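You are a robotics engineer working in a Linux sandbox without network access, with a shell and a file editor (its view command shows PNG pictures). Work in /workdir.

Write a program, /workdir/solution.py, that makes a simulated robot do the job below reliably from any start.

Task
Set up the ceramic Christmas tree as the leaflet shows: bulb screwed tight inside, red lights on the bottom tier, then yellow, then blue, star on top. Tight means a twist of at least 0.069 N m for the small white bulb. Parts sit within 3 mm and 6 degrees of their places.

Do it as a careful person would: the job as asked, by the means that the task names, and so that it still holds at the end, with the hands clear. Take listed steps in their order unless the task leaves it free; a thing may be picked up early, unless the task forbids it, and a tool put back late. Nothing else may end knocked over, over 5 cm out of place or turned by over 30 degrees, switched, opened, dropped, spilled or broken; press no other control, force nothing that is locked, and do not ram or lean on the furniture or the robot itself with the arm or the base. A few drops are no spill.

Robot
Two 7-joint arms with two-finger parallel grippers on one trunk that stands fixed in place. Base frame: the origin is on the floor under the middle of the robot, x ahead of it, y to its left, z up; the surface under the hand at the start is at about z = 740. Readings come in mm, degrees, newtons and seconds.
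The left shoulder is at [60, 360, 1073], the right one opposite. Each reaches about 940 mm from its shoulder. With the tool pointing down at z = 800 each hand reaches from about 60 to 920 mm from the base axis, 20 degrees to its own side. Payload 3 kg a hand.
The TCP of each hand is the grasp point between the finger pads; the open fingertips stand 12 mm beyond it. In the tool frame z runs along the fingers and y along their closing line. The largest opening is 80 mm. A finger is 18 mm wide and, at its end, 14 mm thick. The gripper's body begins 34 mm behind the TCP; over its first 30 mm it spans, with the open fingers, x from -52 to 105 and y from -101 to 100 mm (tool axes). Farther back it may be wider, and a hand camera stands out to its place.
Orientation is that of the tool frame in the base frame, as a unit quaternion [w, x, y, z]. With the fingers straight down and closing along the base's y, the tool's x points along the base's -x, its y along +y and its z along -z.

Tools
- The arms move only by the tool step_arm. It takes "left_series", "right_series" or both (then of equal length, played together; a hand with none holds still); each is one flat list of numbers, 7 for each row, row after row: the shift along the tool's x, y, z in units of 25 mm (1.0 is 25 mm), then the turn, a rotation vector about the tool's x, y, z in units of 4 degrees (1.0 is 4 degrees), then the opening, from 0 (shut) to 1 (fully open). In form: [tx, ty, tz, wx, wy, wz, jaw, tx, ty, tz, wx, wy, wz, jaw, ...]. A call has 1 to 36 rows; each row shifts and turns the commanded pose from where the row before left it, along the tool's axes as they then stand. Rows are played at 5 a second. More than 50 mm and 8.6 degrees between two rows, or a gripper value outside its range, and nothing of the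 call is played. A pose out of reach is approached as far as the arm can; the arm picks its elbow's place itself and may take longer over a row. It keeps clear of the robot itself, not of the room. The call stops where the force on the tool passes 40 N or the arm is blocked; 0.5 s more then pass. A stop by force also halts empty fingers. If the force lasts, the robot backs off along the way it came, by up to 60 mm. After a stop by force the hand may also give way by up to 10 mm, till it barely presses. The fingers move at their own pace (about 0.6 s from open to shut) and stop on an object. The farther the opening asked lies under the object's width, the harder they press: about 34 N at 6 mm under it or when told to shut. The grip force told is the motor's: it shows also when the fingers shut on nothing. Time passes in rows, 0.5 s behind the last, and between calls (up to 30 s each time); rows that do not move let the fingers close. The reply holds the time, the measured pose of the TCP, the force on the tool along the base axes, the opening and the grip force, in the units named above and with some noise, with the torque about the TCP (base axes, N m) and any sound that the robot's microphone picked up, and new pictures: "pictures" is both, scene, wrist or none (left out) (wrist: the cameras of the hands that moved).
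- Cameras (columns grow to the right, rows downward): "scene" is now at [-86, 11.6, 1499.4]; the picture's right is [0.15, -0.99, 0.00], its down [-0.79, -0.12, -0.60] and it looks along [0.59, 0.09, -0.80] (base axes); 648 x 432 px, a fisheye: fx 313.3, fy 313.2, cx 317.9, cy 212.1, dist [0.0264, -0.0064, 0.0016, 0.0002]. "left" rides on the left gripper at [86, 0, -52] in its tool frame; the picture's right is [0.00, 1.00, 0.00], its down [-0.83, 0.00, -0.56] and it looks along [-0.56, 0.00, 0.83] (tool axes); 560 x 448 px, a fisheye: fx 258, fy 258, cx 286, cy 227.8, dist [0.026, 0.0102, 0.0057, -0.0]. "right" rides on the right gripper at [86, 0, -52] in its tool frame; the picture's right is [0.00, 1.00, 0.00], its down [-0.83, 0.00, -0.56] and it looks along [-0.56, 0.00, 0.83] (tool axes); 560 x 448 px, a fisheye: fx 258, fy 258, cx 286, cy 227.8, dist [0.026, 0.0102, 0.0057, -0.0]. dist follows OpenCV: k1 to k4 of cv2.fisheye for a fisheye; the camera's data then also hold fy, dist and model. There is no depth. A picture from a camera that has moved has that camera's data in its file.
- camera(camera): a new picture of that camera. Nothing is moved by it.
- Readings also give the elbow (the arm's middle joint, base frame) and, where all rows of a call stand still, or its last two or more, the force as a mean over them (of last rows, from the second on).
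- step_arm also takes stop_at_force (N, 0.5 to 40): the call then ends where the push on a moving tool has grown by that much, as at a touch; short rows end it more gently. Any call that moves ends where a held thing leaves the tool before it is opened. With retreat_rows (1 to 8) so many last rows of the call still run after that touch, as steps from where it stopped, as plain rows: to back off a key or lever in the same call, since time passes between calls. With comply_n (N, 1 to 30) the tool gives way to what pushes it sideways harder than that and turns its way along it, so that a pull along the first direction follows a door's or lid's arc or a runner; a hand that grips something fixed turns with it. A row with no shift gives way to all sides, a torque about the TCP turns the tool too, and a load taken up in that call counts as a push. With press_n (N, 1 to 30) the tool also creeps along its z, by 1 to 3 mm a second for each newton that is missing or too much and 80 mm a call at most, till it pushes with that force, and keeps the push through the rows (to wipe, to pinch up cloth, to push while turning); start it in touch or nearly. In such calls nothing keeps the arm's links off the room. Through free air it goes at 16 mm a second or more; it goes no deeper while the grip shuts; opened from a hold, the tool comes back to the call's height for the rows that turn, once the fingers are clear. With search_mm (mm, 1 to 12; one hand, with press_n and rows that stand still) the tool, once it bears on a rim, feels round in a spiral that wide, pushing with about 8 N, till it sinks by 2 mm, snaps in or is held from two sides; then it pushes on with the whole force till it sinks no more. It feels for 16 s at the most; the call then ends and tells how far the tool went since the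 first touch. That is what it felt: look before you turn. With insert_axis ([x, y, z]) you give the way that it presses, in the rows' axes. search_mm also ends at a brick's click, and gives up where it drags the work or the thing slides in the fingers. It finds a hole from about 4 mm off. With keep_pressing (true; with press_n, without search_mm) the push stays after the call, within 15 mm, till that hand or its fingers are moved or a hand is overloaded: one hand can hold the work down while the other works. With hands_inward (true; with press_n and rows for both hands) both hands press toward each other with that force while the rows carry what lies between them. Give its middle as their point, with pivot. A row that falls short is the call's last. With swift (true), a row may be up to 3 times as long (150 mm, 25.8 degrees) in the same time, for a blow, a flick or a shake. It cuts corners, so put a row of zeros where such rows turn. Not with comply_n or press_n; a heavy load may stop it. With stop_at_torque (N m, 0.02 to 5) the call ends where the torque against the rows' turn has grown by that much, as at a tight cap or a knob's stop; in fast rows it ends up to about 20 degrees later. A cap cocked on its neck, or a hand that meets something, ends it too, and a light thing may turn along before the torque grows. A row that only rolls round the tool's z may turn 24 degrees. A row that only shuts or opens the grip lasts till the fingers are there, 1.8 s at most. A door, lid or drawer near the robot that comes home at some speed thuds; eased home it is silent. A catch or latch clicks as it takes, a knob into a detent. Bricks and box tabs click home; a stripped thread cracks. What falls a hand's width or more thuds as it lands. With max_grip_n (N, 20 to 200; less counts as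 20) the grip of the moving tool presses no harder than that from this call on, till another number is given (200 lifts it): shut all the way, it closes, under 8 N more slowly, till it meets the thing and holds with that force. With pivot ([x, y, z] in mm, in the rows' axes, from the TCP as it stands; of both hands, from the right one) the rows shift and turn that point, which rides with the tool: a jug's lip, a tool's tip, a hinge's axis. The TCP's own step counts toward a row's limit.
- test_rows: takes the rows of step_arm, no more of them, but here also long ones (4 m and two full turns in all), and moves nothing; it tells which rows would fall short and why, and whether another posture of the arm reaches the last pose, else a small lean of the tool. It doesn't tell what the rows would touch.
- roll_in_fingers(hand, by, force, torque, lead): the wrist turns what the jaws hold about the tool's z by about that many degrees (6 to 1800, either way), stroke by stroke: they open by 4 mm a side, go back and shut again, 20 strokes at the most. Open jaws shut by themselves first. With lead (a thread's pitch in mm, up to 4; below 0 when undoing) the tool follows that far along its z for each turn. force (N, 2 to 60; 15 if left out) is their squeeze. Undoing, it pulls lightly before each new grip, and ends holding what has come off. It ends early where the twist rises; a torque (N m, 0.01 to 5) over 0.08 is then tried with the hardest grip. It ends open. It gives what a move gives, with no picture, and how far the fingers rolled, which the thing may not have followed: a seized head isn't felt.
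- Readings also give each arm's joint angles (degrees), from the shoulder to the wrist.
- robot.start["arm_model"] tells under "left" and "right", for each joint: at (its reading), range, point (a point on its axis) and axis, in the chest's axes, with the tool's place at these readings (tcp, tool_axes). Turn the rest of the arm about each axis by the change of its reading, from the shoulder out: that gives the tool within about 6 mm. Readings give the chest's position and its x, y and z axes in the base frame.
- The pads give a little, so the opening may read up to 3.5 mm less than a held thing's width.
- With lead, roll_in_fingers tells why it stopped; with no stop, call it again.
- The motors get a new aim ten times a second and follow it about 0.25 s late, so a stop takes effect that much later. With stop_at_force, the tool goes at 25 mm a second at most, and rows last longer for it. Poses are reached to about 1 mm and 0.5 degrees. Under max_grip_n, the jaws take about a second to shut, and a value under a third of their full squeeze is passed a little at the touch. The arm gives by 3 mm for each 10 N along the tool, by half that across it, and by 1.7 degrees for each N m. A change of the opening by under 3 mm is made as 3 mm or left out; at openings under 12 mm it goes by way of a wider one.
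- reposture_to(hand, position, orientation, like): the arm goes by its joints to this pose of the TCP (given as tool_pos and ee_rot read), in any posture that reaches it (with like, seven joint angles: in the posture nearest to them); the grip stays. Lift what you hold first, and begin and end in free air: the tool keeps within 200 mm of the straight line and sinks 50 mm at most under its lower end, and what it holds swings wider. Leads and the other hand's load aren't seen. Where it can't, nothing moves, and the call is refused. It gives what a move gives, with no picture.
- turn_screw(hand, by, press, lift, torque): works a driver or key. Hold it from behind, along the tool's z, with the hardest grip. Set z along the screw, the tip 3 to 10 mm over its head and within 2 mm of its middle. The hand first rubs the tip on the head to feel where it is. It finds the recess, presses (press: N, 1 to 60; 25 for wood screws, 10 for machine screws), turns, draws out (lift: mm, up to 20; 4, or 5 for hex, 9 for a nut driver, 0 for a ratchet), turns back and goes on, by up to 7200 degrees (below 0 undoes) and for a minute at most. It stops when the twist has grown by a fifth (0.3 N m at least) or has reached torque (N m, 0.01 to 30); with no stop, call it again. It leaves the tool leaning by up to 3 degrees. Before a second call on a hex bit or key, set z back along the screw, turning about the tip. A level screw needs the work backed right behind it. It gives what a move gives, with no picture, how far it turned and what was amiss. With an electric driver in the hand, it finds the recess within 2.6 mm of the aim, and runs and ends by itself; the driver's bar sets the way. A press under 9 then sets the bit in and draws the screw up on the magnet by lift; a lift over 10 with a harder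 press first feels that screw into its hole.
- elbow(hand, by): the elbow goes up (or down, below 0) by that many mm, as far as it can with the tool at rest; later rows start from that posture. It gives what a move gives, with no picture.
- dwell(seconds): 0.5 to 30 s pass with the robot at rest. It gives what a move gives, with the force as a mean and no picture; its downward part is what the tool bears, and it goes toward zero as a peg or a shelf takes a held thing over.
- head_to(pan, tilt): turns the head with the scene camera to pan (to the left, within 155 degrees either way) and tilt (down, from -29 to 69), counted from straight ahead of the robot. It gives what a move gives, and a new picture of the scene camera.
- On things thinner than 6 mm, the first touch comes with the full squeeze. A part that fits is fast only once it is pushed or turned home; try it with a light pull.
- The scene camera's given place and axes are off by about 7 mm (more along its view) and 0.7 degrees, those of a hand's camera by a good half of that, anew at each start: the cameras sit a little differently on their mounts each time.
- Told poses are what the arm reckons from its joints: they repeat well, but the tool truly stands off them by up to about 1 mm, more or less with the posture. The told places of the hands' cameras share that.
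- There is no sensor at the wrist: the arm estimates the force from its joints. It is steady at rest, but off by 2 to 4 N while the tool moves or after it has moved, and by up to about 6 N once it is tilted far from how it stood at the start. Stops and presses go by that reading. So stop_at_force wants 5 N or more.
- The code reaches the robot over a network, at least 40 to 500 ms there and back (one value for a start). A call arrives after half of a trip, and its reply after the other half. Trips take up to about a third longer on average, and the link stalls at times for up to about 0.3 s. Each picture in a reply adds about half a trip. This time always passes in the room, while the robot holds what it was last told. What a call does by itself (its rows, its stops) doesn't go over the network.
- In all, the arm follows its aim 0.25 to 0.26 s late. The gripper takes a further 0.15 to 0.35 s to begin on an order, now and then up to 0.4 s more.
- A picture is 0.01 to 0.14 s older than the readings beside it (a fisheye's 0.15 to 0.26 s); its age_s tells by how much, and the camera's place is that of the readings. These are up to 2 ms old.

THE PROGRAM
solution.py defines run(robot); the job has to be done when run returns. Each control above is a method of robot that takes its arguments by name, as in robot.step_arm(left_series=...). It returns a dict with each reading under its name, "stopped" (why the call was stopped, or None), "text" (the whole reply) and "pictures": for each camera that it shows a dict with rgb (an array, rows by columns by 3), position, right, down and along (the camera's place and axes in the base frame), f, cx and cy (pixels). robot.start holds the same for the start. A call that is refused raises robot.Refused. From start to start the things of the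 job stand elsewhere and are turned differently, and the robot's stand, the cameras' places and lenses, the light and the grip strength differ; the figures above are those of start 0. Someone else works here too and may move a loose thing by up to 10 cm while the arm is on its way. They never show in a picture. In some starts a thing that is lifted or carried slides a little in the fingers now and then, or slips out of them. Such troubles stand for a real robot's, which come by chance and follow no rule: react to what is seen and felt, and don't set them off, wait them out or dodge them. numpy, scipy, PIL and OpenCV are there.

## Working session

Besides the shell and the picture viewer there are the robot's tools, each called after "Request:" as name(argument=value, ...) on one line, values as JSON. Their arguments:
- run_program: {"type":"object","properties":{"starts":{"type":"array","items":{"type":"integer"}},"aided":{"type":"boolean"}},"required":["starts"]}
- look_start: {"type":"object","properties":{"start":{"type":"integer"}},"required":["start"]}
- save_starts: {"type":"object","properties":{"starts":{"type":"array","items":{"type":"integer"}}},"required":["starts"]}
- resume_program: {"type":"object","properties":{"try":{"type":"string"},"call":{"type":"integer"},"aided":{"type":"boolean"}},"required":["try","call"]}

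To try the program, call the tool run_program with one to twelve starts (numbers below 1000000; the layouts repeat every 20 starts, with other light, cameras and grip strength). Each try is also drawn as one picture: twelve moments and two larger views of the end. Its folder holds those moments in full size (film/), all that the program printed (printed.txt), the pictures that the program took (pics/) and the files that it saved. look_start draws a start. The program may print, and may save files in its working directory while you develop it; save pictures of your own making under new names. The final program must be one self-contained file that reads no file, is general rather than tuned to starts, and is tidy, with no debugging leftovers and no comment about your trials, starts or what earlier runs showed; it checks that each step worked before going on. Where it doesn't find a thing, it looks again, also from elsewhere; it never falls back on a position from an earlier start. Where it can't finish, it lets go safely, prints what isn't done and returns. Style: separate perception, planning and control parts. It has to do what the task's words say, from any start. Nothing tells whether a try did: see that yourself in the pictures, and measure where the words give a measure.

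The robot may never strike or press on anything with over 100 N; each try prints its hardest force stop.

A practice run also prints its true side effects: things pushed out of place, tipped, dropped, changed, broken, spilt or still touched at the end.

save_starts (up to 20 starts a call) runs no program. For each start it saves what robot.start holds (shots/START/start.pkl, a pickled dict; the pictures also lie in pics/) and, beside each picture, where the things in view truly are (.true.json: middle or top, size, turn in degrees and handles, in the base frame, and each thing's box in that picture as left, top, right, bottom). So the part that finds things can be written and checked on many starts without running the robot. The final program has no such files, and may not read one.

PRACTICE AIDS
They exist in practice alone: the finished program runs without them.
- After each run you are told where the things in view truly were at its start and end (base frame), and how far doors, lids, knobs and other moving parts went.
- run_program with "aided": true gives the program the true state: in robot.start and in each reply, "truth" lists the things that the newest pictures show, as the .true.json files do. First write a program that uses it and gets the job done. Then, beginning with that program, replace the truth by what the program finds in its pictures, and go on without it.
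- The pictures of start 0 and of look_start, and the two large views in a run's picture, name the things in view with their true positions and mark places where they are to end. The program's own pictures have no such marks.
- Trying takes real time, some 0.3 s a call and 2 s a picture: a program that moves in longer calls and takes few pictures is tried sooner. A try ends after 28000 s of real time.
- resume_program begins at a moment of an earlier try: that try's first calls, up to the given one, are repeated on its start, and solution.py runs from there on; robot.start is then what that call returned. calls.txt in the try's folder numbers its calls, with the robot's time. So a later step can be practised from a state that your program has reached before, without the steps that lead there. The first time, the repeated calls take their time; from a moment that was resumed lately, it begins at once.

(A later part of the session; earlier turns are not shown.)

```bash
cd /workdir/dev; cat src/50_control.py src/55_skills.py
```

```text
# ======================================================================================
# Control
# ======================================================================================

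class Link:
    """Calls the robot and keeps its newest readings."""

    def __init__(self, robot):
        self.robot, self.readings = robot, dict(robot.start)

    def call(self, tool, **arguments):
        try:
            reply = getattr(self.robot, tool)(**arguments)
        except self.robot.Refused as refusal:
            raise Refusal(f"{tool} was refused: {refusal}") from None
        self.readings.update(reply)
        return reply


class Hand:
    """One arm with its gripper and its camera."""

    ROWS_PER_CALL = 36
    LONGEST_SWING = 50      # of any joint but the last, in one change of posture
    FREE_AIR = TABLE_HEIGHT + 295

    def __init__(self, link, side):
        self.link, self.side = link, side
        self.arm = Arm(link.robot.start, side)
        self.mount = CAMERA_MOUNT
        self.opening = FULLY_OPEN
        self.load = self.grip = None    # the thing it holds, and how
        self.hold = None                # that thing's pose in the tool frame

    def reading(self, name):
        return np.array(self.link.readings[f"{self.side}_{name}"], float)

    @property
    def pose(self):
        w, x, y, z = self.reading("ee_rot")
        return Pose(self.reading("tool_pos"), Rotation.from_quat([x, y, z, w]).as_matrix())

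    @property
    def posture(self):
        return self.reading("joint angles")

    @property
    def width(self):
        return float(self.reading("grip_width"))

    def carried(self):
        """What it holds, in the tool frame."""
        return self.load and Thing(self.load.name, self.load.shape, self.hold)

    def call(self, tool, **arguments):
        reply = self.link.call(tool, **arguments)
        if self.load and (self.width < 2 or "left the tool" in (reply["stopped"] or "")):
            name, self.load = self.load.name, None
            raise Setback(f"the {name} part slipped out of the fingers")
        return reply

    def play(self, steps, pictures="none", **options):
        """Plays steps (shift, rotation); gives the last reply."""
        rows = [[*shift / 25, *rotation / 4, self.opening / FULLY_OPEN]
                for shift, rotation in steps]
        for first in range(0, len(rows), self.ROWS_PER_CALL):
            batch = rows[first:first + self.ROWS_PER_CALL]
            reply = self.call(
                "step_arm", **{f"{self.side}_series": np.ravel(batch).tolist()}, **options,
                pictures=pictures if first + len(batch) == len(rows) else "none")
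            if reply["stopped"]:
                break
        return reply

    def steps_through(self, poses, step, turn_step):
        path = [self.pose]
        for pose in poses:
            path += path[-1].path_to(pose, step, turn_step)
        return [a.step_to(b) for a, b in zip(path, path[1:])]

    def pause(self, rows):
        return [(np.zeros(3), np.zeros(3))] * rows

    def move(self, *poses, step=25, turn_step=8, settle=0, **options):
        """Goes through the poses in straight lines."""
        reply = self.play(self.steps_through(poses, step, turn_step) + self.pause(settle), **options)
        if reply["stopped"]:
            raise Setback(f"the {self.side} hand was stopped: {reply['stopped']}")
        return reply

    def feel(self, *poses, force=7, step=5):
        """Goes slowly through the poses till it meets something; tells how far it fell short."""
        self.play(self.steps_through(poses, step, 4), stop_at_force=force)
        return np.linalg.norm(poses[-1].p - self.pose.p)

    def reposture(self, q):
        """Lets the arm find its own way to the posture; tells whether it found one."""
        pose = self.arm.pose(q)
        x, y, z, w = Rotation.from_matrix(pose.R).as_quat().tolist()
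        try:
            reply = self.call("reposture_to", hand=self.side, position=pose.p.tolist(),
                              orientation=[w, x, y, z], like=q.tolist())
        except Refusal:
            return False
        if reply["stopped"]:
            raise Setback(f"the {self.side} arm was stopped: {reply['stopped']}")
        return True

    def swing(self, first, last):
        """Goes from one posture to the other. Low down, the tool is led along the planned path."""
        p, R, _, _ = self.arm.chain(np.linspace(first, last, 11))
        if p[:, 2].min() < self.FREE_AIR or not self.reposture(last):
            turns = np.degrees(Rotation.from_matrix(R[1:] @ R[:-1].swapaxes(1, 2)).magnitude())
            rows = 10 * max(np.linalg.norm(np.diff(p, axis=0), axis=1).max() / 45, turns.max() / 8)
            self.move(*map(self.arm.pose, np.linspace(first, last, 2 + int(rows))[1:]),
                      step=49, turn_step=8.5)
            if np.abs(self.posture - last).max() > 12:
                self.reposture(last)
        if np.linalg.norm(self.pose.p - p[-1]) > 10:
            raise Setback(f"the {self.side} arm didn't arrive")

    def follow(self, postures):
        """Goes through the postures by straight moves of the joints."""
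        for goal in postures:
            count = 1 + int(np.abs(goal - self.posture)[:6].max() / self.LONGEST_SWING)
            for first, last in itertools.pairwise(np.linspace(self.posture, goal, count + 1)):
                self.swing(first, last)

    def set_opening(self, opening, **options):
        self.opening = opening
        self.play(self.pause(1), **options)

    def grasp(self, thing, grip, force):
        """Shuts the fingers on the thing, and checks that they have it."""
        self.set_opening(0, max_grip_n=force)
        if not -4.5 < self.width - grip.width < 3:
            raise Setback(f"the fingers didn't get hold of the {thing.name} part")
        self.load, self.grip = thing, grip
        self.hold = grip.centred(self.pose.inverse() @ thing.pose)

    def release(self):
        self.load = None
        self.set_opening(self.grip.opening)

    def twist(self, torque, pitch):
        """Screws in what is between the fingers; tells whether the torque was reached."""
        reply = self.call("roll_in_fingers", hand=self.side, by=1800, force=15, torque=torque,
                          lead=pitch)
        self.opening = self.width
        return "rose to the torque" in reply["text"]

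    def look(self, *poses, **options):
        """Goes through the poses, comes to rest and takes a picture."""
        reply = self.move(*poses, settle=2, pictures="wrist", **options)
        return View(reply["pictures"][self.side], self.pose, self.mount,
                    self.width - 3 * bool(self.load))    # the pads bulge round what they hold


class Crew:
    """The two hands at work in the scene; only one of them is away from its rest at a time."""

    GENTLE, FIRM = 20, 200      # limits of the grip force
    UNSEEN = Thing("anything", TABLE, Pose((0, 0, TABLE_HEIGHT + 235)))
    SURVEY = [(400, 380, 0, 72), (610, 380, 0, 78), (610, 120, 0, 78), (400, 120, 0, 72)]
    FURTHER = [(500, 540, -30, 80), (720, 250, 0, 90), (670, 0, -45, 85), (450, 250, -60, 90)]

    def __init__(self, robot):
        link = Link(robot)
        self.hands = {side: Hand(link, side) for side in SIDES}
        self.arms = {side: hand.arm for side, hand in self.hands.items()}
        self.scene = None
        self.aim = None     # where the tool was last bound for
        self.random = np.random.default_rng(0)

    @property
    def planner(self):
        return Planner(self.arms, self.scene)

    def other(self, hand):
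        return self.hands[OTHER_SIDE[hand.side]]

    # ---- Getting about

    def space(self, hand, keep_high=False):
        other = self.other(hand)
        things = arm_as_things(other.arm, other.posture, other.pose, other.width)
        things += self.scene.things([hand.load]) if self.scene else []
        things += [self.UNSEEN] if keep_high or not self.scene else []
        return Space(hand.arm, things, hand.width, hand.carried())

    def travel(self, hand, posture, keep_high=False):
        if np.abs(hand.posture - posture).max() > 1:
            hand.follow(self.space(hand, keep_high).transit(hand.posture, posture))

    def reach(self, hand, pose, keep_high=False):
        """Goes to the pose, if that can be done; tells whether it could."""
        scores, postures = self.space(hand, keep_high).rate([[pose]])
        if np.isfinite(scores[0]):
            self.travel(hand, postures[0], keep_high)
        return np.isfinite(scores[0])

    def park(self, hand):
        self.travel(hand, hand.arm.rest)

    def begin(self, way, opening=None):
        """Brings a hand to the beginning of the way, and gives that hand."""
        hand, self.aim = self.hands[way.side], way.route[-1]
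        self.park(self.other(hand))
        if opening:
            hand.set_opening(opening)
        self.travel(hand, way.posture)
        return hand

    def withdraw(self):
        """Takes the hands out of tight places, and to their rests."""
        for hand in self.hands.values():
            if self.space(hand).posture_gap(hand.posture[None])[0] < 15:
                if hand.load:
                    hand.feel(hand.pose.moved(40 * Z), force=12)
                else:
                    hand.set_opening(min(hand.width + 6, FULLY_OPEN))
                    hand.feel(back(hand.pose, 50), force=12)
        for hand in sorted(self.hands.values(), key=lambda hand: -hand.pose.p[2]):
            self.park(hand)

    # ---- Looking round

    def look_from(self, hand, x, y, heading, elevation):
        """Brings the camera high over the table; y and heading count toward the hand's side."""
        sign = SIDES[hand.side]
        R = pointing(sign * heading, 55.7 - elevation) @ CAMERA_MOUNT.R
        camera = Pose((x, sign * y, TABLE_HEIGHT + 395), R)
        return self.reach(hand, camera @ CAMERA_MOUNT.inverse(), keep_high=True)

    def prepare(self):
        """Clears the view and finds how the cameras sit on the hands."""
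        for hand in self.hands.values():
            hand.move(Pose((*hand.pose.p[:2], TABLE_HEIGHT + 380), hand.pose.R))
        for hand in self.hands.values():
            self.park(hand)
        for hand in self.hands.values():
            views = []
            for y in (200, 330, 80):
                self.look_from(hand, 340, y, 0, 115)
                for opening in (20, 50, 80):
                    hand.set_opening(opening)
                    views.append(hand.look())
                mount, quality = fit_mount(views)
                if quality > 0.8:
                    break
            hand.mount = mount
            self.park(hand)

    def views_from(self, stations, scatter):
        views = []
        for hand in self.hands.values():
            if not hand.load:
                hand.set_opening(FULLY_OPEN)
            for station in stations:
                if self.look_from(hand, *station + scatter * self.random.uniform(-1, 1, 4)
                                  * (40, 40, 30, 5)):
                    views.append(hand.look())
            self.park(hand)
        return views

    def survey(self):
        """Finds all things anew; looks from further places while any of them is missing."""
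        views, trouble = [], None
        for stations, scatter in ((self.SURVEY, 0), (self.FURTHER, 0), (self.SURVEY, 1)):
            views += self.views_from(stations, scatter)
            try:
                scene = self.scene or Scene(views)
                scene.update(views, [hand.load for hand in self.hands.values() if hand.load])
                self.scene, trouble = scene, None
                if scene.complete():
                    break
            except Setback as setback:
                trouble = setback
        if trouble:
            raise trouble

    # ---- Small parts

    def take(self, pick, grip):
        """Picks a part up; gives the hand, or None if a closer look calls for another plan."""
        hand, part = self.begin(pick, grip.opening), pick.goal
        far, near = pick.route[:2]
        views = [hand.look(far)]
        self.scene.confirm(part, views)
        views.append(hand.look(near))
        part.views += views
        self.scene.refind(part, part.views)
        pick = self.planner.pick(hand.side, part, grip, least=0.3, near=pick.route[-1])
        if not pick:
            hand.move(far)
            if len(part.views) > 6:
                raise Setback(f"the {part.name} part can't be got at")
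            return None
        tool = pick.route[-1]
        part.pose = tool @ grip.pose
        hand.move(back(tool, 30))
        if hand.feel(tool) > 3:
            raise Setback(f"the fingers met something at the {part.name} part")
        self.scene.refine(part, views + [hand.look()])
        hand.grasp(part, grip, self.GENTLE)
        self.scene.loose.remove(part)
        hand.move(tool.moved(20 * Z), step=6)
        hand.move(tool.moved(50 * Z))
        return hand

    def measure_hold(self, hand):
        """Shows the held part to the other hand's camera, to learn how it sits in the fingers."""
        observer, sign = self.other(hand), SIDES[hand.side]
        for place in ((400, 0, TABLE_HEIGHT + 320), (360, 0, TABLE_HEIGHT + 380)):
            shown = Pose(place, turn(X, -45 * sign) @ DOWN)
            if self.reach(hand, shown):
                break
        else:
            raise Setback("there is no room to inspect the part")
        watching = Pose(place, turn(X, 45 * sign) @ pointing(90 * sign)).stepped((25, 0, -65))
        holders = {}
        for pose in (shown, shown.stepped(rotation=180 * Z)):
            if self.reach(hand, pose) and self.reach(observer, watching):
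                own, view = hand.look(), observer.look()
                view.screens += own.screens
                holders.update({own: own.tool, view: own.tool})
            self.travel(observer, observer.arm.rest)
        hand.hold = search_hold(holders, hand.load.name, hand.hold, hand.grip.height)

    def keeps_hold(self, hand, views, others=(), in_doubt=False):
        """Tells whether the held part has slid no more than a little, and takes that much up."""
        hold, quality = follow_hold(views, hand.load.name, hand.hold, hand.grip.height, others)
        if quality < 0.45:
            return in_doubt
        kept = np.linalg.norm(hold.p - hand.hold.p) < 2.5
        if kept:
            hand.hold = hold
        return kept

    def push_in(self, hand, place, roll, nudge, measured):
        """Lowers the held part into the place; tells whether it went in, or else draws it back.

        The nudge shifts the aim in the direction that the hand's camera judges worst.
        """
        tool = tool_for(place, roll, hand.hold)
        far, near, beside, above, *_, tool = put_route(tool.moved(nudge * np.cross(tool.R[:, 1], Z)))
        hand.move(beside, above, step=12)
        if hand.feel(tool, force=6, step=3) < 3 and self.keeps_hold(
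                hand, [hand.look()], [Thing("hole", HOLE, place)], in_doubt=measured):
            return True
        hand.move(above, step=6)
        hand.move(near, far)
        return False

    def insert(self, hand):
        """Puts the held part into its place; tells whether there was a way to."""
        scene, part = self.scene, hand.load
        host = scene.base if part.name == "bulb" else scene.tree
        for attempt, nudge in enumerate((0, 0, 0, 1.8, -1.8)):
            put = self.planner.put(hand.side, part.name, hand.grip, hand.hold, least=0.3)
            if not put:
                return False
            self.begin(put)
            views = [hand.look(pose) for pose in put.route[:2]]
            scene.refind(host, views)
            if (self.keeps_hold(hand, views) or attempt > 0) and self.push_in(
                    hand, scene.places(part.name)[put.goal], put.roll, nudge, attempt > 0):
                far, near = put_route(hand.pose)[:2]
                hand.release()
                hand.move(back(hand.pose, 35), step=10)
                scene.accept(part.name, put.goal, [hand.look(near), hand.look(far)])
                return True
            self.measure_hold(hand)
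        raise Setback(f"the {part.name} part doesn't go in")

    def put_aside(self, hand):
        """Puts the held part down on a free spot."""
        part = hand.load
        way = self.planner.aside(hand.side, part, hand.grip, hand.hold)
        if not way:
            raise Setback(f"there is no room to put the {part.name} part down")
        self.begin(way)
        tool = way.route[-1]
        hand.move(tool.moved(50 * Z), tool.moved(12 * Z))
        hand.feel(tool.moved(-1.5 * Z), force=5, step=3)
        part.pose, part.views = way.goal, []
        hand.release()
        self.scene.loose.append(part)
        hand.move(way.route[2], step=8)
        self.scene.refind(part, [hand.look(pose) for pose in way.route[1::-1]])

    def screw_bulb(self):
        """Turns the bulb till it is tight, and feels whether it has gone all the way in."""
        scene, grip = self.scene, SCREWING_GRIP
        bulb = Thing("bulb", BULB, scene.places("bulb")[None])
        bare = copy.copy(scene)
        bare.bulb_in = False
        way = best_of(Planner(self.arms, bare).pick(side, bulb, grip) for side in self.arms)
        if not way:
            raise Setback("no hand reaches the bulb in its socket")
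        hand = self.begin(way, grip.opening + 4)
        scene.refind(scene.base, [hand.look(pose) for pose in way.route[:2]])
        tool = Pose(scene.base.pose.apply((BULB_ON_THREAD + grip.height) * Z), way.route[-1].R)
        hand.move(back(tool, 35))
        if hand.feel(tool) > 3:
            raise Setback("the fingers met something at the bulb")
        hand.set_opening(0, max_grip_n=self.GENTLE)
        if hand.width < grip.width - 5:
            scene.bulb_in = False
            raise Setback("the bulb is not in its socket")
        if not any(hand.twist(BULB_TORQUE, BULB_PITCH) for _ in range(4)):
            raise Setback("the bulb doesn't get tight")
        hand.move(back(tool, 40))
        hand.set_opening(0)
        top = scene.base.pose.p[2] + BULB_TIGHT + BULB.height
        hand.feel(Pose((*tool.p[:2], top + FINGERTIP - 6), tool.R), force=5, step=3)
        proud = hand.pose.p[2] - FINGERTIP - top
        hand.move(way.route[0])
        if abs(proud) > 4:
            raise Setback("the bulb has not gone all the way in")

    # ---- The tree and the base

    def carry(self, thing, way, lift, on_base=False):
        """Carries the tree or the base along the way; the base is looked at first if it is the goal."""
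        scene, grip, goal = self.scene, CARRYING_GRIPS[thing.name], way.goal
        hand = self.begin(way, grip.opening + 4)
        far, tool = way.route[:2]
        if on_base and not scene.tree_up:
            over = back(way.route[-1], 110)
            views = [hand.look(over), hand.look(over.stepped((40, 0, 30)))]
            scene.refind(scene.base, views)
            goal = Pose(scene.tree_place().p, goal.R)
        views = [hand.look(far)]
        scene.refind(thing, views)
        views.append(hand.look(back(tool_for(thing.pose, way.roll, grip.pose), 45)))
        scene.refind(thing, views)
        tool, origin = tool_for(thing.pose, way.roll, grip.pose), thing.pose
        hand.move(back(tool, 40))
        if hand.feel(tool) > 3:
            raise Setback(f"the fingers met something at the {thing.name}")
        hand.grasp(thing, grip, self.FIRM)
        try:
            self.set_down(hand, goal, lift)
        except Setback:
            if hand.load:
                self.set_down(hand, origin, lift, exact=False)
            raise

    def set_down(self, hand, goal, lift, exact=True):
        """Brings the held tree or base to the goal, lets go of it and checks where it stands."""
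        thing = hand.load
        target = goal @ hand.hold.inverse()
        path = carry_route(hand.pose, target, max(hand.pose.p[2], target.p[2]) + lift)
        hand.move(path[0], step=8)
        hand.move(*path[1:-1], step=14, turn_step=6)
        for _ in range(4):
            if thing.name == "tree":
                hand.hold = tree_in_hand(hand.look(), self.scene.filled, hand.hold)
            target = goal @ hand.hold.inverse()
            hand.move(target.moved(min(lift, 14) * Z), step=10)
            hand.feel(target.moved(-4 * Z), step=3)
            if hand.pose.p[2] < target.p[2] + 4.5 or not exact:
                break
            hand.move(target.moved(14 * Z), step=6)
        else:
            raise Setback(f"the {thing.name} doesn't go down into its place")
        thing.pose = hand.pose @ hand.hold
        hand.release()
        self.scene.refind(thing, [hand.look(back(target, distance), step=12) for distance in (45, 110)])
```

```bash
cd /workdir/dev; cat src/60_job.py src/30_perception.py
```

```text
# ======================================================================================
# The job
# ======================================================================================

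class Job:
    """Works through the leaflet, and decides each step from the state of the scene."""

    MOST_STEPS, MOST_SETBACKS = 90, 14

    def __init__(self, robot):
        self.crew = Crew(robot)
        self.base_checked = self.bulb_tight = False

    def left_to_do(self):
        scene = self.crew.scene
        if not scene:
            return ["everything"]
        return (["bulb"] * (not self.bulb_tight) + ["tree"] * (not scene.tree_seated)
                + [name for name in (*COLOURS, "star") if scene.empty_holes(name)])

    def step(self):
        crew, scene, name = self.crew, self.crew.scene, self.left_to_do()[0]
        holder = next((hand for hand in crew.hands.values() if hand.load), None)
        if holder:
            if holder.load.name != name or not crew.insert(holder):
                crew.put_aside(holder)
        elif not self.base_checked:
            self.steady_base()
        elif name == "bulb" and scene.bulb_in:
            self.tighten_bulb()
        elif name == "tree":
            self.set_tree()
        else:
            self.fetch(name)

    def carry(self, thing, goals, lift, on_base=False):
        way = self.crew.planner.carry(thing, goals, lift)
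        if not way:
            raise Setback(f"no hand can carry the {thing.name}")
        self.crew.carry(thing, way, lift, on_base)

    def steady_base(self):
        """A base that hangs over the tray's edge is shifted a little."""
        if goal := self.crew.planner.steadier_base():
            self.carry(self.crew.scene.base, [goal], lift=12)
        self.base_checked = True

    def tighten_bulb(self):
        scene = self.crew.scene
        if flat_distance(scene.tree.pose.p, scene.base.pose.p) < 170:
            self.move_tree_from(scene.base)
        self.crew.screw_bulb()
        self.bulb_tight = True

    def move_tree_from(self, thing):
        way = self.crew.planner.tree_aside(thing)
        if not way:
            raise Setback("there is no room to set the tree aside")
        self.crew.carry(self.crew.scene.tree, way, lift=90)

    def move_aside(self, part, depth=2):
        """Moves a part to a spot where it is easy to take, or else what is in the way of that.

        Tells whether there was anything to do.
        """
        planner = self.crew.planner
        if found := planner.any_pick(part):
            if hand := self.crew.take(*found):
                self.crew.put_aside(hand)
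            return True
        obstacle = planner.obstacle_to(part)
        if obstacle is self.crew.scene.tree:
            self.move_tree_from(part)
            return True
        return bool(obstacle and depth and self.move_aside(obstacle, depth - 1))

    def set_tree(self):
        scene = self.crew.scene
        if any(self.move_aside(part) for part in self.crew.planner.parts_in_the_way()):
            return
        place = scene.tree_place()
        self.carry(scene.tree, [place.stepped(rotation=angle * Z) for angle in (0, -40, 40)],
                   lift=55, on_base=True)

    def fetch(self, name):
        """Picks up a part of that name, or else makes that possible."""
        scene, planner = self.crew.scene, self.crew.planner
        parts = sorted(scene.parts(name), key=lambda part: -part.pose.tilt)
        if not parts:
            raise Setback(f"no {name} part is in sight")
        for part in parts:
            if found := planner.direct_pick(part):
                return self.crew.take(*found)
        for part in parts if name != "bulb" else []:
            if pose := planner.tree_turn(part):
                return self.carry(scene.tree, [pose], lift=3, on_base=True)
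        if not any(self.move_aside(part) for part in parts):
            raise Setback(f"no hand can take a {name} part")

    def run(self):
        """Steps on till a last survey finds all in place, or till it has tried long enough."""
        crew, setbacks, surveyed = self.crew, 0, False
        crew.prepare()
        must_look = True
        for _ in range(self.MOST_STEPS):
            try:
                if must_look:
                    crew.withdraw()
                    crew.survey()
                    must_look, surveyed = False, True
                elif self.left_to_do():
                    surveyed = False
                    self.step()
                elif surveyed:
                    return
                else:
                    must_look = True
            except Setback as setback:
                print(f"Looking again: {setback}.")
                if not must_look and crew.aim:
                    crew.scene.mishaps.append(crew.aim)
                setbacks, must_look, crew.aim = setbacks + 1, True, None
                if setbacks > self.MOST_SETBACKS:
                    break
        self.give_up()

    def give_up(self):
        crew = self.crew
        try:
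            for hand in crew.hands.values():
                if hand.load:
                    crew.put_aside(hand)
            crew.withdraw()
        except Setback as setback:
            print(f"Could not clear away: {setback}.")
        print("Not done:", ", ".join(self.left_to_do()) or "the last check")


def run(robot):
    Job(robot).run()
# ======================================================================================
# Perception
# ======================================================================================

def feature_map(rgb, name):
    """How much each pixel looks like the named feature; an edge of it is a step of about 1."""
    red, green, blue = np.log(cv2.GaussianBlur(np.float32(rgb), (0, 0), 0.6) + 8).transpose(2, 0, 1)
    warm, cold = red - green, blue - green
    if name == "red":
        return ramp(warm, 0.5, 1.1)
    if name == "blue":
        return ramp(cold, 0.25, 0.65)
    if name == "gold":
        return ramp(-cold - warm, 0.45, 0.85) * ramp(warm, -0.15, 0.05) * ramp(-warm, -1.1, -0.8)
    if name == "green":
        return ramp(-warm, 0.15, 0.4) * ramp(-cold, 0.1, 0.3)
    if name == "tan":
        return ramp(-cold, 0.22, 0.42) * ramp(warm, 0.02, 0.12)
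    if name == "white":
        plain = ramp(cold, -0.35, -0.25) * ramp(-cold, -0.3, -0.15)
        ground = np.log(cv2.medianBlur(np.uint8(rgb[..., 2]), 61) + 8.0)
        return plain * ramp(blue - np.maximum(ground, np.median(blue)), 0.15, 0.4)
    if name == "pale":
        return ramp(blue - np.median(blue), 0.25, 0.55)
    if name in ("bright", "dark"):
        return np.exp(blue / 2) * (0.3 if name == "bright" else -0.3)
    if name == "colour":
        return np.stack([red, green, blue], -1)
    if name == "collar":
        return cv2.GaussianBlur(ramp(warm, -0.55, -0.1) * ramp(green, 3.8, 4.6), (0, 0), 2)
    if name == "hole":
        return dark_spots(np.exp(np.minimum(red, green))) / 15
    if name == "near hole":
        spots = cv2.dilate(feature_map(rgb, "hole").clip(0, 1), np.ones((5, 5)))
        return 0.35 * spots + 0.65 * feature_map(rgb, "collar")
    raise KeyError(name)


def dark_spots(image):
    """The least curvature of the brightness, at the scale where it is greatest."""
    answers = []
    for scale in (1.0, 1.5, 2.2, 3.2):
        smooth = cv2.GaussianBlur(image, (0, 0), scale)
        xx, xy, yy = (cv2.Sobel(smooth, -1, 2 - k, k) / 4 for k in range(3))
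        answers.append(((xx + yy) / 2 - np.hypot((xx - yy) / 2, xy)) * scale ** 2)
    return np.max(answers, 0)


class View:
    """A picture of a hand's fisheye camera, with the pose it was taken from."""

    IMAGE_CIRCLE = 275

    def __init__(self, picture, tool, mount, opening):
        self.rgb, self.tool, self.opening = np.asarray(picture["rgb"]), tool, opening
        self.camera = tool @ mount
        self.focus = np.array([picture["f"], picture["fy"]])
        self.centre = np.array([picture["cx"], picture["cy"]])
        self.lens = [*np.asarray(picture["dist"])[::-1], 1]
        self.screens = hand_as_things(tool, opening, HAND_BLOCKS[:1])
        self.maps = {}

    def project(self, points):
        local = self.camera.local(points)
        off_axis = np.hypot(local[..., 0], local[..., 1]) + 1e-9
        angle = np.arctan2(off_axis, local[..., 2])
        scale = angle * np.polyval(self.lens, angle ** 2) / off_axis
        return local[..., :2] * scale[..., None] * self.focus + self.centre

    def rays(self, pixels):
        flat = (np.asarray(pixels, float) - self.centre) / self.focus
        angle = bent = np.linalg.norm(flat, axis=-1, keepdims=True) + 1e-9
        for _ in range(6):
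            angle = bent / np.polyval(self.lens, angle ** 2)
        return np.concatenate([flat / bent * np.sin(angle), np.cos(angle)], -1) @ self.camera.R.T

    def frames(self, points):
        """Which points are in the picture."""
        pixels = self.project(points)
        return (((pixels > 3) & (pixels < np.subtract(self.rgb.shape[1::-1], 4))).all(-1)
                & (np.linalg.norm(pixels - self.centre, axis=-1) < self.IMAGE_CIRCLE))

    def sees(self, points, others=()):
        """Which points are in the picture, and hidden neither by a hand nor by the other things."""
        seen = self.frames(points)
        for thing in (*self.screens, *others):
            seen[seen] = ~thing.hides(self.camera.p, points[seen])
        return seen

    def map(self, feature):
        if feature not in self.maps:
            self.maps[feature] = feature_map(self.rgb, feature)
        return self.maps[feature]

    def sample(self, feature, pixels):
        layers = np.moveaxis(np.atleast_3d(self.map(feature)), 2, 0)
        values = [ndimage.map_coordinates(layer, [pixels[..., 1], pixels[..., 0]], order=1)
                  for layer in layers]
        return np.array(values) if len(values) > 1 else values[0]

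    def normals(self, points, along):
        """Unit vectors in the picture, across the lines through the points."""
        tangents = unit(self.project(points + 0.05 * unit(along)) - self.project(points))
        return tangents[:, ::-1] * (1, -1)

    def trace(self, feature, points, normals, reach):
        """Where, along the normals, the feature ends, and how sharply it does (0 to 1)."""
        pixels, offsets = self.project(points), np.arange(-reach - 2, reach + 2.1, 0.5)
        profiles = self.sample("colour" if feature == "white" else feature,
                               pixels[:, None] + offsets[:, None] * normals[:, None])
        fall = -6 * ndimage.gaussian_filter1d(profiles, 1.5, axis=-1, order=1)
        if feature == "white":      # any change will do: white glass is dark in the hand's shadow
            change = np.linalg.norm(fall, axis=0) + 3 * np.linalg.norm(fall - fall.mean(0), axis=0)
            fall = np.sqrt(0.01 + change) - 0.1
        best = 4 + (fall * (1 - 0.5 * (offsets / (reach + 2)) ** 2))[:, 4:-4].argmax(1)
        before, at, after = (fall[np.arange(len(best)), best + k] for k in (-1, 0, 1))
        nudge = np.clip((after - before) / np.maximum(4 * at - 2 * (before + after), 1e-6), -1, 1)
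        return pixels + (offsets[best] + nudge / 2)[:, None] * normals, ramp(at, 0.15, 0.6)


def vote(views, feature, points, others=()):
    """How much of the feature the views show at the points, and how many of them see each."""
    seen = np.array([view.sees(points, others) for view in views])
    values = np.array([view.sample(feature, view.project(points)) for view in views])
    return (values * seen).sum(0) / np.maximum(seen.sum(0), 1), seen.sum(0)


# ---- Fitting models to edges

def silhouette(view, pose, pieces):
    """For each convex piece, points on its outline that no other one covers, with their normals."""
    pieces = [pose.apply(piece) for piece in pieces]
    eye = Pose.along(view.camera.p, np.vstack(pieces).mean(0) - view.camera.p)

    def flatten(points):
        local = eye.local(points)
        return local[:, :2] / np.maximum(local[:, 2:], 1)

    loops = [piece[cv2.convexHull(np.float32(flatten(piece)), returnPoints=False).ravel()]
             for piece in pieces]
    outlines = []
    for loop in loops:
        sides = np.roll(loop, -1, 0) - loop
        lengths = np.linalg.norm(view.project(loop + sides) - view.project(loop), axis=1)
        marks = np.linspace(0, lengths.sum(), int(np.clip(lengths.sum() / 2.5, 12, 120)), False)
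        position = np.interp(marks + 1e-3, np.r_[0, lengths.cumsum()], np.arange(len(loop) + 1))
        side = np.minimum(position.astype(int), len(loop) - 1)
        points = loop[side] + (position - side)[:, None] * sides[side]
        free = np.ones(len(points), bool)
        for other in (flatten(other) for other in loops if other is not loop):
            outward = unit(np.roll(other, -1, 0) - other)[:, ::-1] * (1, -1)
            outside = np.einsum("nkd,kd->nk", flatten(points)[:, None] - other, outward).max(1)
            free &= outside > 0.7 / view.focus[0]
        outlines.append((points[free], view.normals(points[free], sides[side[free]])))
    return outlines


def edges_of(name, others=()):
    """The function that lists a thing's edges in a view: feature, points and outward normals."""
    def edges(view, pose):
        for group in LOOKS[name]:
            features, pieces = zip(*group)
            for feature, (points, normals) in zip(features, silhouette(view, pose, pieces)):
                seen = view.sees(points, others)
                yield feature, points[seen], normals[seen]
    return edges


def solve(misfit, start, spread):
    """The parameters that make the misfits small, and stray from zero by about their spread."""
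    x, nudges = start / spread, 1e-3 * np.eye(len(spread))
    for _ in range(2):
        errors, *nudged = (np.concatenate(misfit((x + d) * spread)) for d in (0, *nudges))
        slopes, step = (np.transpose(nudged) - errors[:, None]) / 1e-3, np.zeros(len(x))
        for _ in range(5):
            weighted = slopes.T / np.sqrt(1 + (errors + slopes @ step) ** 2)
            step = -np.linalg.solve(weighted @ slopes + np.eye(len(x)), weighted @ errors + x)
        x = x + step
    return x * spread


def fit_edges(views, edges, place, spread, reaches=(5, 3, 2)):
    """Moves a model, set by place(parameters, view), till its edges lie on those in the views.

    Gives the parameters and the share of its edges that the views bear out. One more
    parameter takes up the blur that makes all outlines a little wider or narrower.
    """
    def misfit(x):
        poses = {view: place(x[:-1], view) for view in views}
        return [(((view.project(poses[view].apply(points)) - found) * normals).sum(1) + x[-1])
                * sharpness * 2 for view, points, found, normals, sharpness in traces]

    x, spread = np.zeros(len(spread) + 1), np.array([*spread, 0.4])
    for reach in reaches:
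        traces = []
        for view in views:
            pose = place(x[:-1], view)
            for feature, points, normals in edges(view, pose):
                found, sharpness = view.trace(feature, points, normals, reach)
                traces.append((view, pose.local(points), found, normals, sharpness))
        count = sum(len(trace[1]) for trace in traces)
        if count < 8:
            return x[:-1], 0.0
        # Neighbouring points err together: an outline counts as a few measurements only.
        x = solve(misfit, x, spread * min(1, np.sqrt(4 * len(traces) / count)))
    sharpness = np.concatenate([trace[-1] for trace in traces])
    return x[:-1], np.mean((sharpness > 0.3) & (abs(np.concatenate(misfit(x))) < 2.5 * sharpness))


def adjusted(pose, x, pivot):
    """The pose, shifted by x[:3] and turned by x[3:6] about the pivot, in the outer frame's axes."""
    rotation = turn(x[3:6])
    return Pose(pivot + x[:3] + rotation @ (pose.p - pivot), rotation @ pose.R)


def reaches_for(views, point, errors):
    """How many pixels to search, for errors of so many mm at the point."""
    scale = max(view.focus[0] / np.linalg.norm(view.camera.p - point) for view in views)
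    return [max(2, round(2 * error * scale) / 2) for error in errors]


def fit_thing(views, thing, spread, reaches=(5, 3, 2), others=()):
    """The thing's pose as the views show it, and how well they bear it out."""
    middle = thing.middle
    x, quality = fit_edges(views, edges_of(thing.name, others),
                           lambda x, view: adjusted(thing.pose, x, middle), spread, reaches)
    return adjusted(thing.pose, x, middle), quality


def fit_mount(views):
    """Where the camera sits on the hand, from views of its fingers at several openings."""
    def edges(view, pose):
        lines = [(*edge, view.opening / 2, 5) for edge in FINGER_EDGES] + [(*BODY_EDGE, 0, 4)]
        for (first, last, dark, shift, count), mirror in itertools.product(lines, (1, -1)):
            flip = np.array([1, mirror, 1])
            points = pose.apply((np.linspace(first, last, count) + shift * Y) * flip)
            normals = view.normals(points, points[-1] - points[0])
            darker = view.project(points + 0.1 * pose.R @ (dark * flip)) - view.project(points)
            normals *= np.sign((darker * normals).sum(1, keepdims=True))
            framed = view.frames(points)
            yield "bright", points[framed], normals[framed]

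    def mount(x):
        return CAMERA_MOUNT.stepped(x[:3], x[3:])

    def attempt(rough):
        x, quality = fit_edges(
            views, edges, lambda x, view: view.camera @ mount(rough + x).inverse(),
            (3, 3, 5, 0.3, 0.3, 0.3), (12, 7, 4, 2, 2))
        return mount(rough + x), quality

    fits = map(attempt, grid((-6, 0, 6), (-6, 0, 6), (-10, 0, 10), [0], [0], [0]))
    best = max(fits, key=lambda fit: fit[1])[0]
    return attempt(np.r_[CAMERA_MOUNT.local(best.p), 0, 0, 0])
```

```bash
cd /workdir/dev; cat src/32_finding.py
```

```text
# ---- Finding the things

def find_footprint(views, feature, pieces, height, yaws=(0,), others=()):
    """The level pose at which the pieces, seen from above, match the feature best."""
    cell = 4
    xs, ys = np.arange(*REACH_X, cell), np.arange(*REACH_Y, cell)
    share, count = vote(views, feature, grid(xs, ys, [height]), others)
    surely, maybe = (np.float32(np.where(count > 1, share, unknown)).reshape(len(xs), -1)
                     for unknown in (0, 0.7))
    half = int(np.linalg.norm(np.vstack(pieces)[:, :2], axis=1).max() / cell) + 8
    best = (0.15, None)
    for yaw in yaws:
        inside = np.zeros((2 * half + 1, 2 * half + 1), np.float32)
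        for piece in pieces:
            corners = np.int32(np.round((piece @ turn(Z, yaw).T)[:, 1::-1] / cell)) + half
            cv2.fillConvexPoly(inside, cv2.convexHull(corners), 1)
        around = cv2.dilate(inside, np.ones((11, 11))) - cv2.dilate(inside, np.ones((3, 3)))
        match = (cv2.filter2D(surely, -1, inside / inside.sum())
                 - cv2.filter2D(maybe, -1, around / around.sum()))
        i, j = np.unravel_index(match.argmax(), match.shape)
        if match[i, j] > best[0]:
            best = (match[i, j], Pose((xs[i], ys[j], 0), turn(Z, yaw)))
    if best[1] is None:
        raise Setback(f"nothing {feature} of the right size is in sight")
    return best[1]


def confirmed(views, name, pose, spread, reaches, least, others=()):
    """The thing, fitted to the views from a rough pose; it must show well enough."""
    pose, quality = fit_thing(views, Thing(name, SHAPES[name], pose), spread, reaches, others)
    if quality < least:
        raise Setback(f"the {name} is not to be seen where it was expected")
    return Thing(name, SHAPES[name], pose)


def find_tray(views):
    top = TABLE_HEIGHT + TRAY_HEIGHT
    pose = find_footprint(views, "tan", [rack.pieces[0] for rack in RACKS], top + 12,
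                          range(0, 360, 2))
    return confirmed(views, "tray", pose.moved(top * Z), (5, 5, 5, 0.01, 0.01, 1), (8, 5, 3, 2), 0.4)


def find_leaflet(views, table):
    lower_part = LEAFLET.pieces[0] * (0.12, 1, 1)
    pose = find_footprint(views, "pale", [lower_part], table + 5, range(-60, 61, 3))
    return confirmed(views, "leaflet", pose.moved(table * Z), (15, 15, 0.5, 0.01, 0.01, 4),
                     (16, 10, 5, 3), 0.4)


def find_base(views, table, others):
    pose = find_footprint(views, "pale", BASE.pieces[:1], table + 20, others=others)
    return confirmed(views, "base", pose.moved((table + 5) * Z), (8, 8, 6, 5, 5, 0.01),
                     (10, 7, 4, 3, 2), 0.6, others)


def holes_in_sight(view, tree):
    """The holes that the view looks into, from near enough to make them out."""
    mouths, above = tree.pose.apply(HOLES), tree.pose.apply(HOLES + 6 * Z)
    steep = unit(view.camera.p - mouths) @ tree.pose.axis > 0.5
    near = np.linalg.norm(view.camera.p - mouths, axis=1) < 420
    return np.flatnonzero(steep & near & view.sees(mouths) & view.sees(above, [tree]))


def darkest_spot(view, pixel, reach):
    """The middle of the clearest hole near the pixel, or None."""
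    offsets = grid(*[np.arange(-reach, reach + 0.1, 0.5)] * 2)
    values = view.sample("hole", pixel + offsets)
    best = offsets[values.argmax()]
    if values.max() < 0.2 or np.abs(best).max() == reach:
        return None
    offsets = np.round(pixel + best) + grid(*[np.arange(-2, 3)] * 2)
    values = view.sample("hole", offsets)
    return np.average(offsets, 0, np.maximum(values - 0.6 * values.max(), 0))


def fit_holes(views, tree, filled, spread, pivot=None, reaches=(6, 3)):
    """The tree's pose as its empty holes show it, and the share of them that bear it out."""
    def misfit(x):
        pose = adjusted(tree.pose, x, pivot)
        return [(view.project(pose.apply(HOLE_SPOTS[k])) - pixel) * 2 for view, k, pixel in found]

    pivot = tree.pose.p if pivot is None else pivot
    x, spread = np.zeros(6), np.array(spread, float)
    expected = [(view, k) for view in views for k in holes_in_sight(view, tree) if k not in filled]
    for reach in reaches:
        pose = adjusted(tree.pose, x, pivot)
        found = [(view, k, darkest_spot(view, view.project(pose.apply(HOLE_SPOTS[k])), reach))
                 for view, k in expected]
        found = [sighting for sighting in found if sighting[2] is not None]
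        if not found:
            return tree.pose, 0.0
        x = solve(misfit, x, spread)
    agreeing = np.sum(np.linalg.norm(misfit(x), axis=1) < 4)
    return adjusted(tree.pose, x, pivot), agreeing / len(expected)


def search_tree(views, rough, heights):
    """The few poses near the rough place at which the tree's holes or lights match best."""
    shifts, yaws = np.arange(-6, 7, 3), np.arange(0, 360, 3)
    places = grid(rough[0] + shifts, rough[1] + shifts, heights)
    turns = np.array([turn(Z, yaw) for yaw in yaws])
    scores = np.zeros((len(yaws), len(places)))
    for view, (hole, part) in itertools.product(views, zip(HOLE_SPOTS, HOLE_PARTS)):
        mouths = (turns @ hole)[:, None] + places
        middles = mouths.mean(1)
        weights = view.sees(middles) * ramp(unit(view.camera.p - middles)[:, 2], 0.4, 0.8)
        scores += weights[:, None] * np.maximum(
            view.sample("near hole", view.project(mouths)),
            view.sample(FEATURES[part], view.project(mouths + 10 * Z)))
    best = scores.max(1)
    peaks = np.flatnonzero(best == ndimage.maximum_filter1d(best, 7, mode="wrap"))
    return [Pose(places[scores[i].argmax()], turns[i]) for i in peaks[np.argsort(-best[peaks])[:4]]]


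def find_tree(views, table, others, filled_before):
    """The tree, and which of its holes are filled."""
    def is_filled(tree, k):
        part = HOLE_PARTS[k]
        share, count = vote(views, FEATURES[part], seat(tree, k).apply([BULK[part] * Z]), [tree])
        return share > 0.42 or k in filled_before and (share > 0.2 or count == 0)

    def refined(pose):
        tree = Thing("tree", TREE, pose)
        filled = {k for k in range(len(HOLES)) if is_filled(tree, k)}
        collars = [view.sample("collar", view.project(pose.apply(HOLES[[k]])))
                   for view in views for k in holes_in_sight(view, tree) if k not in filled]
        tree.pose, holes = fit_holes(views, tree, filled, (3, 3, 2, 0.5, 0.5, 2))
        quality = 0.25 * holes + 0.75 * np.mean(collars or 0)
        return quality + (1 - quality) * len(filled) / len(HOLES), tree, filled

    rough = find_footprint(views, "green", TREE.pieces[:1], table + 35, others=others)
    rough = confirmed(views, "tree", rough.moved((table + 20) * Z), (15, 15, 20, 0.01, 0.01, 0.01),
                      (20, 14, 9, 5), 0.2).pose.p
    heights = table + np.array([0, TRAY_HEIGHT, TREE_SEAT, TRAY_HEIGHT + TREE_SEAT])
    poses = search_tree(views, rough, heights[np.argsort(abs(heights - rough[2]))[:2]])
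    quality, tree, filled = max(map(refined, poses), key=lambda fit: fit[0])
    if quality < 0.45:
        raise Setback("the tree's holes are not to be seen")
    return tree, filled


def find_spots(views, feature, widths, heights, others):
    """Places where blobs of such a width line up in the views, the surest first."""
    lines = []
    for view in views:
        _, _, stats, centres = cv2.connectedComponentsWithStats(np.uint8(view.map(feature) > 0.5))
        for area, ray in zip(stats[1:, cv2.CC_STAT_AREA], view.rays(centres[1:])):
            ranges = (heights - view.camera.p[2]) / min(ray[2], -0.05)
            width = np.sqrt(area) * ranges / view.focus[0]
            points = view.camera.p + ranges[:, None] * ray
            lines.append(points[(width > widths[0]) & (width < widths[1]) & (ranges < 700)
                                & (points[:, 0] > REACH_X[0])])
    spots = []
    for points in filter(len, lines):
        share, count = vote(views, feature, points)
        points = points[share * count > 1.5]
        if len(points):
            share, count = vote(views, feature, points, others)
            evidence = (share - 0.55) * count
            if evidence.max() > 0.7:
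                spots.append((evidence.max(), points[evidence > 0.9 * evidence.max()].mean(0)))
    kept = []
    for _, point in sorted(spots, key=lambda spot: -spot[0]):
        if all(np.linalg.norm(point - other) > widths[1] / 2 for other in kept):
            kept.append(point)
    return kept


def coloured_share(views, name, poses, others=()):
    """How much of a small part's inside shows its colours, at each of the poses."""
    shares = []
    for feature, piece in LOOKS[name][0]:
        core = (0.75 * piece + 0.25 * piece.mean(0))[::1 + len(piece) // 24]
        share, count = vote(views, feature, np.array([pose.apply(core) for pose in poses]), others)
        shares.append(np.where(count > 0, share, 0.7).mean(1))
    return np.mean(shares, 0)


def identify(views, name, centre, floors, others, expected=None):
    """The pose of a small part whose bulk lies about the centre, and how well it fits.

    Most likely it stands or lies on one of the floors; it may also be raised, or lean. In doubt
    it is taken to point as in the expected pose.
    """
    def posed(heading, tilt, roll, height):
        R = turn(Z, heading) @ turn(Y, tilt) @ turn(Z, roll)
        return Pose((*centre[:2], height) - BULK[name] * R[:, 2], R)

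    def try_from(guess, rise, sway, favour):
        pose, quality = fit_thing(views, Thing(name, SHAPES[name], guess),
                                  (4, 4, rise, sway, sway, 20), reaches, others)
        share = coloured_share(views, name, [pose], others)[0]
        lowest = min(Thing(name, SHAPES[name], pose).points(), key=lambda point: point[2])
        sunk = min(floors) - lowest[2]
        afloat = min(-sunk, *(other.distance(lowest) for other in others))
        favour += 0.04 * (expected is not None and angle_between(pose.axis, expected.axis) < 15)
        favour -= 0.3 * ramp(sunk, 3, 8) + 0.12 * ramp(afloat, 1.5, 3.5)
        fits.append((pose, (2 * quality + share) / 3 + favour))

    def in_doubt():
        return not any(quality > 0.9 for _, quality in fits)

    def consider(tilt, height, rise, sway, favour):
        angles = grid(np.arange(0, 360, 15) if tilt else [0], [tilt],
                      np.arange(0, 180, 15) if name == "star" else [0])
        best = angles[coloured_share(views, name, [posed(*a, height) for a in angles]).argmax()]
        if tilt == 90:
            spins = [0, 180] + [90, 270, 45, 135, 225, 315] * (favour > 0)
        else:
            spins = [0, 45, 90, 135] if name == "star" and not tilt else [0]
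        for spin in spins:
            if spin in (0, 180) or not tilt or in_doubt():
                try_from(posed(*best + (spin, 0, 0), height), rise, sway, favour)

    reaches, fits = reaches_for(views, centre, (5, 3, 1.5, 1)), []
    for floor in floors:
        for tilt, height, sway in ((0, BULK[name], 0.3), (90, LYING_HEIGHTS[name], 1)):
            if abs(floor + height - centre[2]) < 10:
                consider(tilt, floor + height, 0.5, sway, 0.03)
    if expected is not None:
        try_from(expected, 1, 1, -0.03)
    if name == "star" or in_doubt():
        consider(0, centre[2], 4, 0.5, 0)
        consider(90, centre[2], 4, 6, -0.04)
        consider(40, centre[2], 4, 20, -0.12)
    return max(fits, key=lambda fit: fit[1])


# ---- Things in the hand

def follow_hold(views, name, hold, height, others=()):
    """How a part sits in the fingers by the hand's own views, and how well they bear that out.

    They tell little along their line of sight, so that much is kept as it was.
    """
    def slid(x):
        return adjusted(hold, np.r_[x[:3] @ np.array([np.cross(Y, sight), sight, Y]), 0, x[3], 0],
                        contact)

    contact = hold.apply(height * Z)
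    sight = unit(contact - CAMERA_MOUNT.p)
    x, quality = fit_edges(views, edges_of(name, others), lambda x, view: view.tool @ slid(x),
                           (3, 0.5, 0.3, 1), reaches_for(views, views[0].tool.p, (4, 2, 1)))
    return slid(x), quality


def fit_hold(holders, name, hold, height):
    """How a part sits in the fingers by both hands' views, and how well they bear that out.

    The holders give, for each view, the pose of the hand that holds the part. That pose is less
    sure in the views of the other hand.
    """
    def place(x, view):
        shift = np.zeros(3) if view.tool is holders[view] else x[6:]
        return holders[view].moved(shift) @ adjusted(hold, x, contact)

    contact, views = hold.apply(height * Z), list(holders)
    x, quality = fit_edges(views, edges_of(name), place, (4, 0.3, 4, 0.5, 12, 0.5, 2, 2, 2),
                           reaches_for(views, holders[views[0]].apply(contact), (4, 3, 1.5, 1)))
    return adjusted(hold, x, contact), quality


def search_hold(holders, name, hold, height):
    """How a part sits in the fingers after it may have slid or swivelled a good deal."""
    contact = hold.apply(height * Z)
    guesses = [adjusted(hold, np.array([dx, 0, dz, 0, angle, 0]), contact) for dx, dz, angle in
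               grid(np.arange(-9, 10, 3), np.arange(-9, 10, 3), np.arange(-60, 61, 12))]
    shares = sum(coloured_share([view], name, [holder @ guess for guess in guesses])
                 for view, holder in holders.items())
    starts = [hold] + [guesses[k] for k in np.argsort(-shares)[:5]]
    fitted, quality = max((fit_hold(holders, name, start, height) for start in starts),
                          key=lambda fit: fit[1])
    return fitted if quality > 0.4 else hold


def tree_in_hand(view, filled, hold):
    """How the tree hangs in the fingers."""
    tree = Thing("tree", TREE, view.tool @ hold)
    pose, quality = fit_holes([view], tree, filled, (1, 1, 2, 2, 2, 1), view.tool.p, (10, 5, 3))
    return view.tool.inverse() @ pose if quality > 0.5 else hold


class Scene:
    """What is known of the things on the table."""

    def __init__(self, views):
        """Finds the things that stay where they are; the others are left to update."""
        self.tray = find_tray(views)
        self.tray.floor = True
        self.table = Thing("table", TABLE, self.tray.pose.stepped(-TRAY_HEIGHT * Z), floor=True)
        self.racks = [Thing("rack", rack, self.tray.pose) for rack in RACKS]
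        self.leaflet = find_leaflet(views, self.height)
        self.tree = self.base = None
        self.loose, self.held, self.filled, self.bulb_in = [], [], set(), False
        self.mishaps = []       # poses of the tool, on the way to which something went wrong

    def update(self, views, held):
        """Finds anew all that can move, but for the parts that are held."""
        self.tree, self.filled = find_tree(views, self.height, [self.leaflet], self.filled)
        if self.tree_up:
            self.base = Thing("base", BASE, self.tree.pose.stepped(-TREE_SEAT * Z))
        else:
            self.base = find_base(views, self.height, [self.leaflet, self.tree])
        self.held, self.loose = [part.name for part in held], []
        for name in ("star", "bulb", *COLOURS):
            if self.missing(name):
                self.loose += self.find_parts(views, name)[:self.missing(name)]

    def find_parts(self, views, name):
        """The parts of that name that the views show apart from the known things, surest first."""
        large, small = [self.leaflet, self.tree, self.base], self.loose + self.mounted()
        found, parts = [], []
        for spot in find_spots(views, FEATURES[name], BLOB_WIDTHS[name],
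                               self.height + np.arange(3, 250, 2), large):
            open_views = [view for view in views if view.sees(spot[None], large)[0]]
            if len(open_views) < 2 or min(thing.distance(spot) for thing in large + small) < 3:
                continue
            pose, quality = self.identify(open_views, name, spot)
            part = Thing(name, SHAPES[name], pose)
            if quality > 0.45 and min(thing.distance(part.points()).min() for thing in large) > -3:
                found.append((quality, part))
        for _, part in sorted(found, key=lambda pair: -pair[0]):
            if all(other.distance(part.middle) > 2 for other in small + parts):
                parts.append(part)
        return parts

    def identify(self, views, name, point, expected=None):
        floors = {self.floor_under(point + offset) for offset in ring(7, 0, 8)}
        perch = self.tray.pose.apply(STAR_PERCH)
        if name == "star" and flat_distance(point, perch) < 12:
            point, floors = perch + BULK[name] * Z, {perch[2]}
        return identify(views, name, point, floors, self.screens, expected)

    def confirm(self, part, views):
        """Checks in a first close view that a small part is still there."""
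        part.pose, quality = fit_thing(views, part, (4, 4, 0.5, 1, 1, 6),
                                       reaches_for(views, part.middle, (7, 4, 2)), self.screens)
        if quality < 0.75 and coloured_share(views, part.name, [part.pose], self.screens)[0] < 0.3:
            raise Setback(f"the {part.name} part is not where it was")

    def level(self, thing, rises):
        """Takes a thing to stand level, that high over the floor, if it nearly does; tells if so."""
        for height in self.floor_under(thing.pose.p) + np.array(rises):
            if abs(height - thing.pose.p[2]) < 4 and thing.pose.tilt < 3:
                thing.pose = Pose((*thing.pose.p[:2], height), straightened(thing.pose).R)
                return True
        return False

    def refind(self, thing, views):
        """Brings a thing's pose up to date from close views."""
        if thing is self.tree:
            rise, sway = (0.5, 0.1) if self.level(thing, (0, TREE_SEAT)) else (2, 1)
            pose, quality = fit_holes(views, thing, self.filled, (3, 3, rise, sway, sway, 1.5),
                                      reaches=reaches_for(views, thing.middle, (5, 2)))
        elif thing is self.base:
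            rise, sway = (0.5, 0.3) if self.level(thing, (0,)) else (2, 2)
            pose, quality = fit_thing(views, thing, (3, 3, rise, sway, sway, 0.01),
                                      reaches_for(views, thing.middle, (6, 3, 1.5)),
                                      [self.tree, *self.mounted()])
        else:
            bulk = thing.pose.apply(BULK[thing.name] * Z)
            pose, quality = self.identify(views, thing.name, bulk, thing.pose)
        if quality < 0.5:
            raise Setback(f"the {thing.name} is not where it was")
        thing.pose = pose

    def refine(self, part, views):
        """The same for a small part between the open fingers, if it shows in their shadow."""
        sway = 0.3 if part.pose.tilt < 5 else 1.5
        pose, quality = fit_thing(views, part, (1.5, 1.5, 0.6, sway, sway, 3),
                                  reaches_for(views, part.middle, (2, 1)), self.screens)
        if quality > 0.5:
            part.pose = pose

    def accept(self, name, hole, views):
        """Checks that a part has stayed in the place where it was let go, and notes that."""
        if name == "bulb":
            self.bulb_in = True
            return
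        part = Thing(name, SHAPES[name], seat(self.tree, hole))
        pose, quality = fit_thing(views, part, (2, 2, 3, 4, 4, 4),
                                  reaches_for(views, part.middle, (4, 2, 1)), [self.tree])
        if quality < 0.5 or np.linalg.norm(Thing(name, part.shape, pose).middle - part.middle) > 4.5:
            raise Setback(f"the {name} part doesn't sit in its hole")
        self.filled.add(hole)

    @property
    def height(self):
        return self.table.pose.p[2]

    @property
    def screens(self):
        """The low things that may hide a bit of a small part."""
        return [self.tray, *self.racks]

    @property
    def tree_up(self):
        return self.tree.pose.p[2] > self.height + TREE_SEAT - 10

    @property
    def tree_seated(self):
        base_height = self.floor_under(self.tree.pose.p)
        return abs(self.tree.pose.p[2] - base_height - TREE_SEAT) < 4 and self.tree.pose.tilt < 3

    def tree_place(self):
        return Pose(self.base.pose.apply(TREE_SEAT * Z), straightened(self.tree.pose).R)

    def empty_holes(self, name):
        return [k for k, part in enumerate(HOLE_PARTS) if part == name and k not in self.filled]

    def missing(self, name):
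        """How many parts of that name are neither in their places, nor held, nor found."""
        wanted = int(not self.bulb_in) if name == "bulb" else len(self.empty_holes(name))
        return max(0, wanted - self.held.count(name) - len(self.parts(name)))

    def complete(self):
        return not any(self.missing(name) for name in BULK)

    def places(self, name):
        """The poses at which a part of that name is to be let go, by the numbers of the holes."""
        if name == "bulb":
            return {None: self.base.pose.stepped(BULB_ON_THREAD * Z)}
        return {k: seat(self.tree, k).stepped(3 * Z) for k in self.empty_holes(name)}

    def parts(self, name):
        return [part for part in self.loose if part.name == name]

    def mounted(self):
        """The parts that are in their places and can be seen."""
        parts = [Thing(HOLE_PARTS[k], SHAPES[HOLE_PARTS[k]], seat(self.tree, k)) for k in self.filled]
        if self.bulb_in and not self.tree_up:
            parts.append(Thing("bulb", BULB, self.base.pose.stepped(BULB_ON_THREAD * Z)))
        return parts

    def things(self, without=()):
        things = [self.table, self.tray, *self.racks, self.leaflet, self.base, self.tree, *self.loose]
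        return [thing for thing in things if thing not in without] + (
            [] if self.tree in without else self.mounted())

    def floor_under(self, point):
        """The height of the table or tray below the point."""
        over_tray = self.tray.distance(np.array([*point[:2], self.height + TRAY_HEIGHT / 2])) < 0
        return self.height + TRAY_HEIGHT * over_tray

    def with_tree_at(self, pose):
        """A copy of the scene, with the tree elsewhere."""
        other = copy.copy(self)
        other.tree = Thing("tree", TREE, pose)
        return other
```

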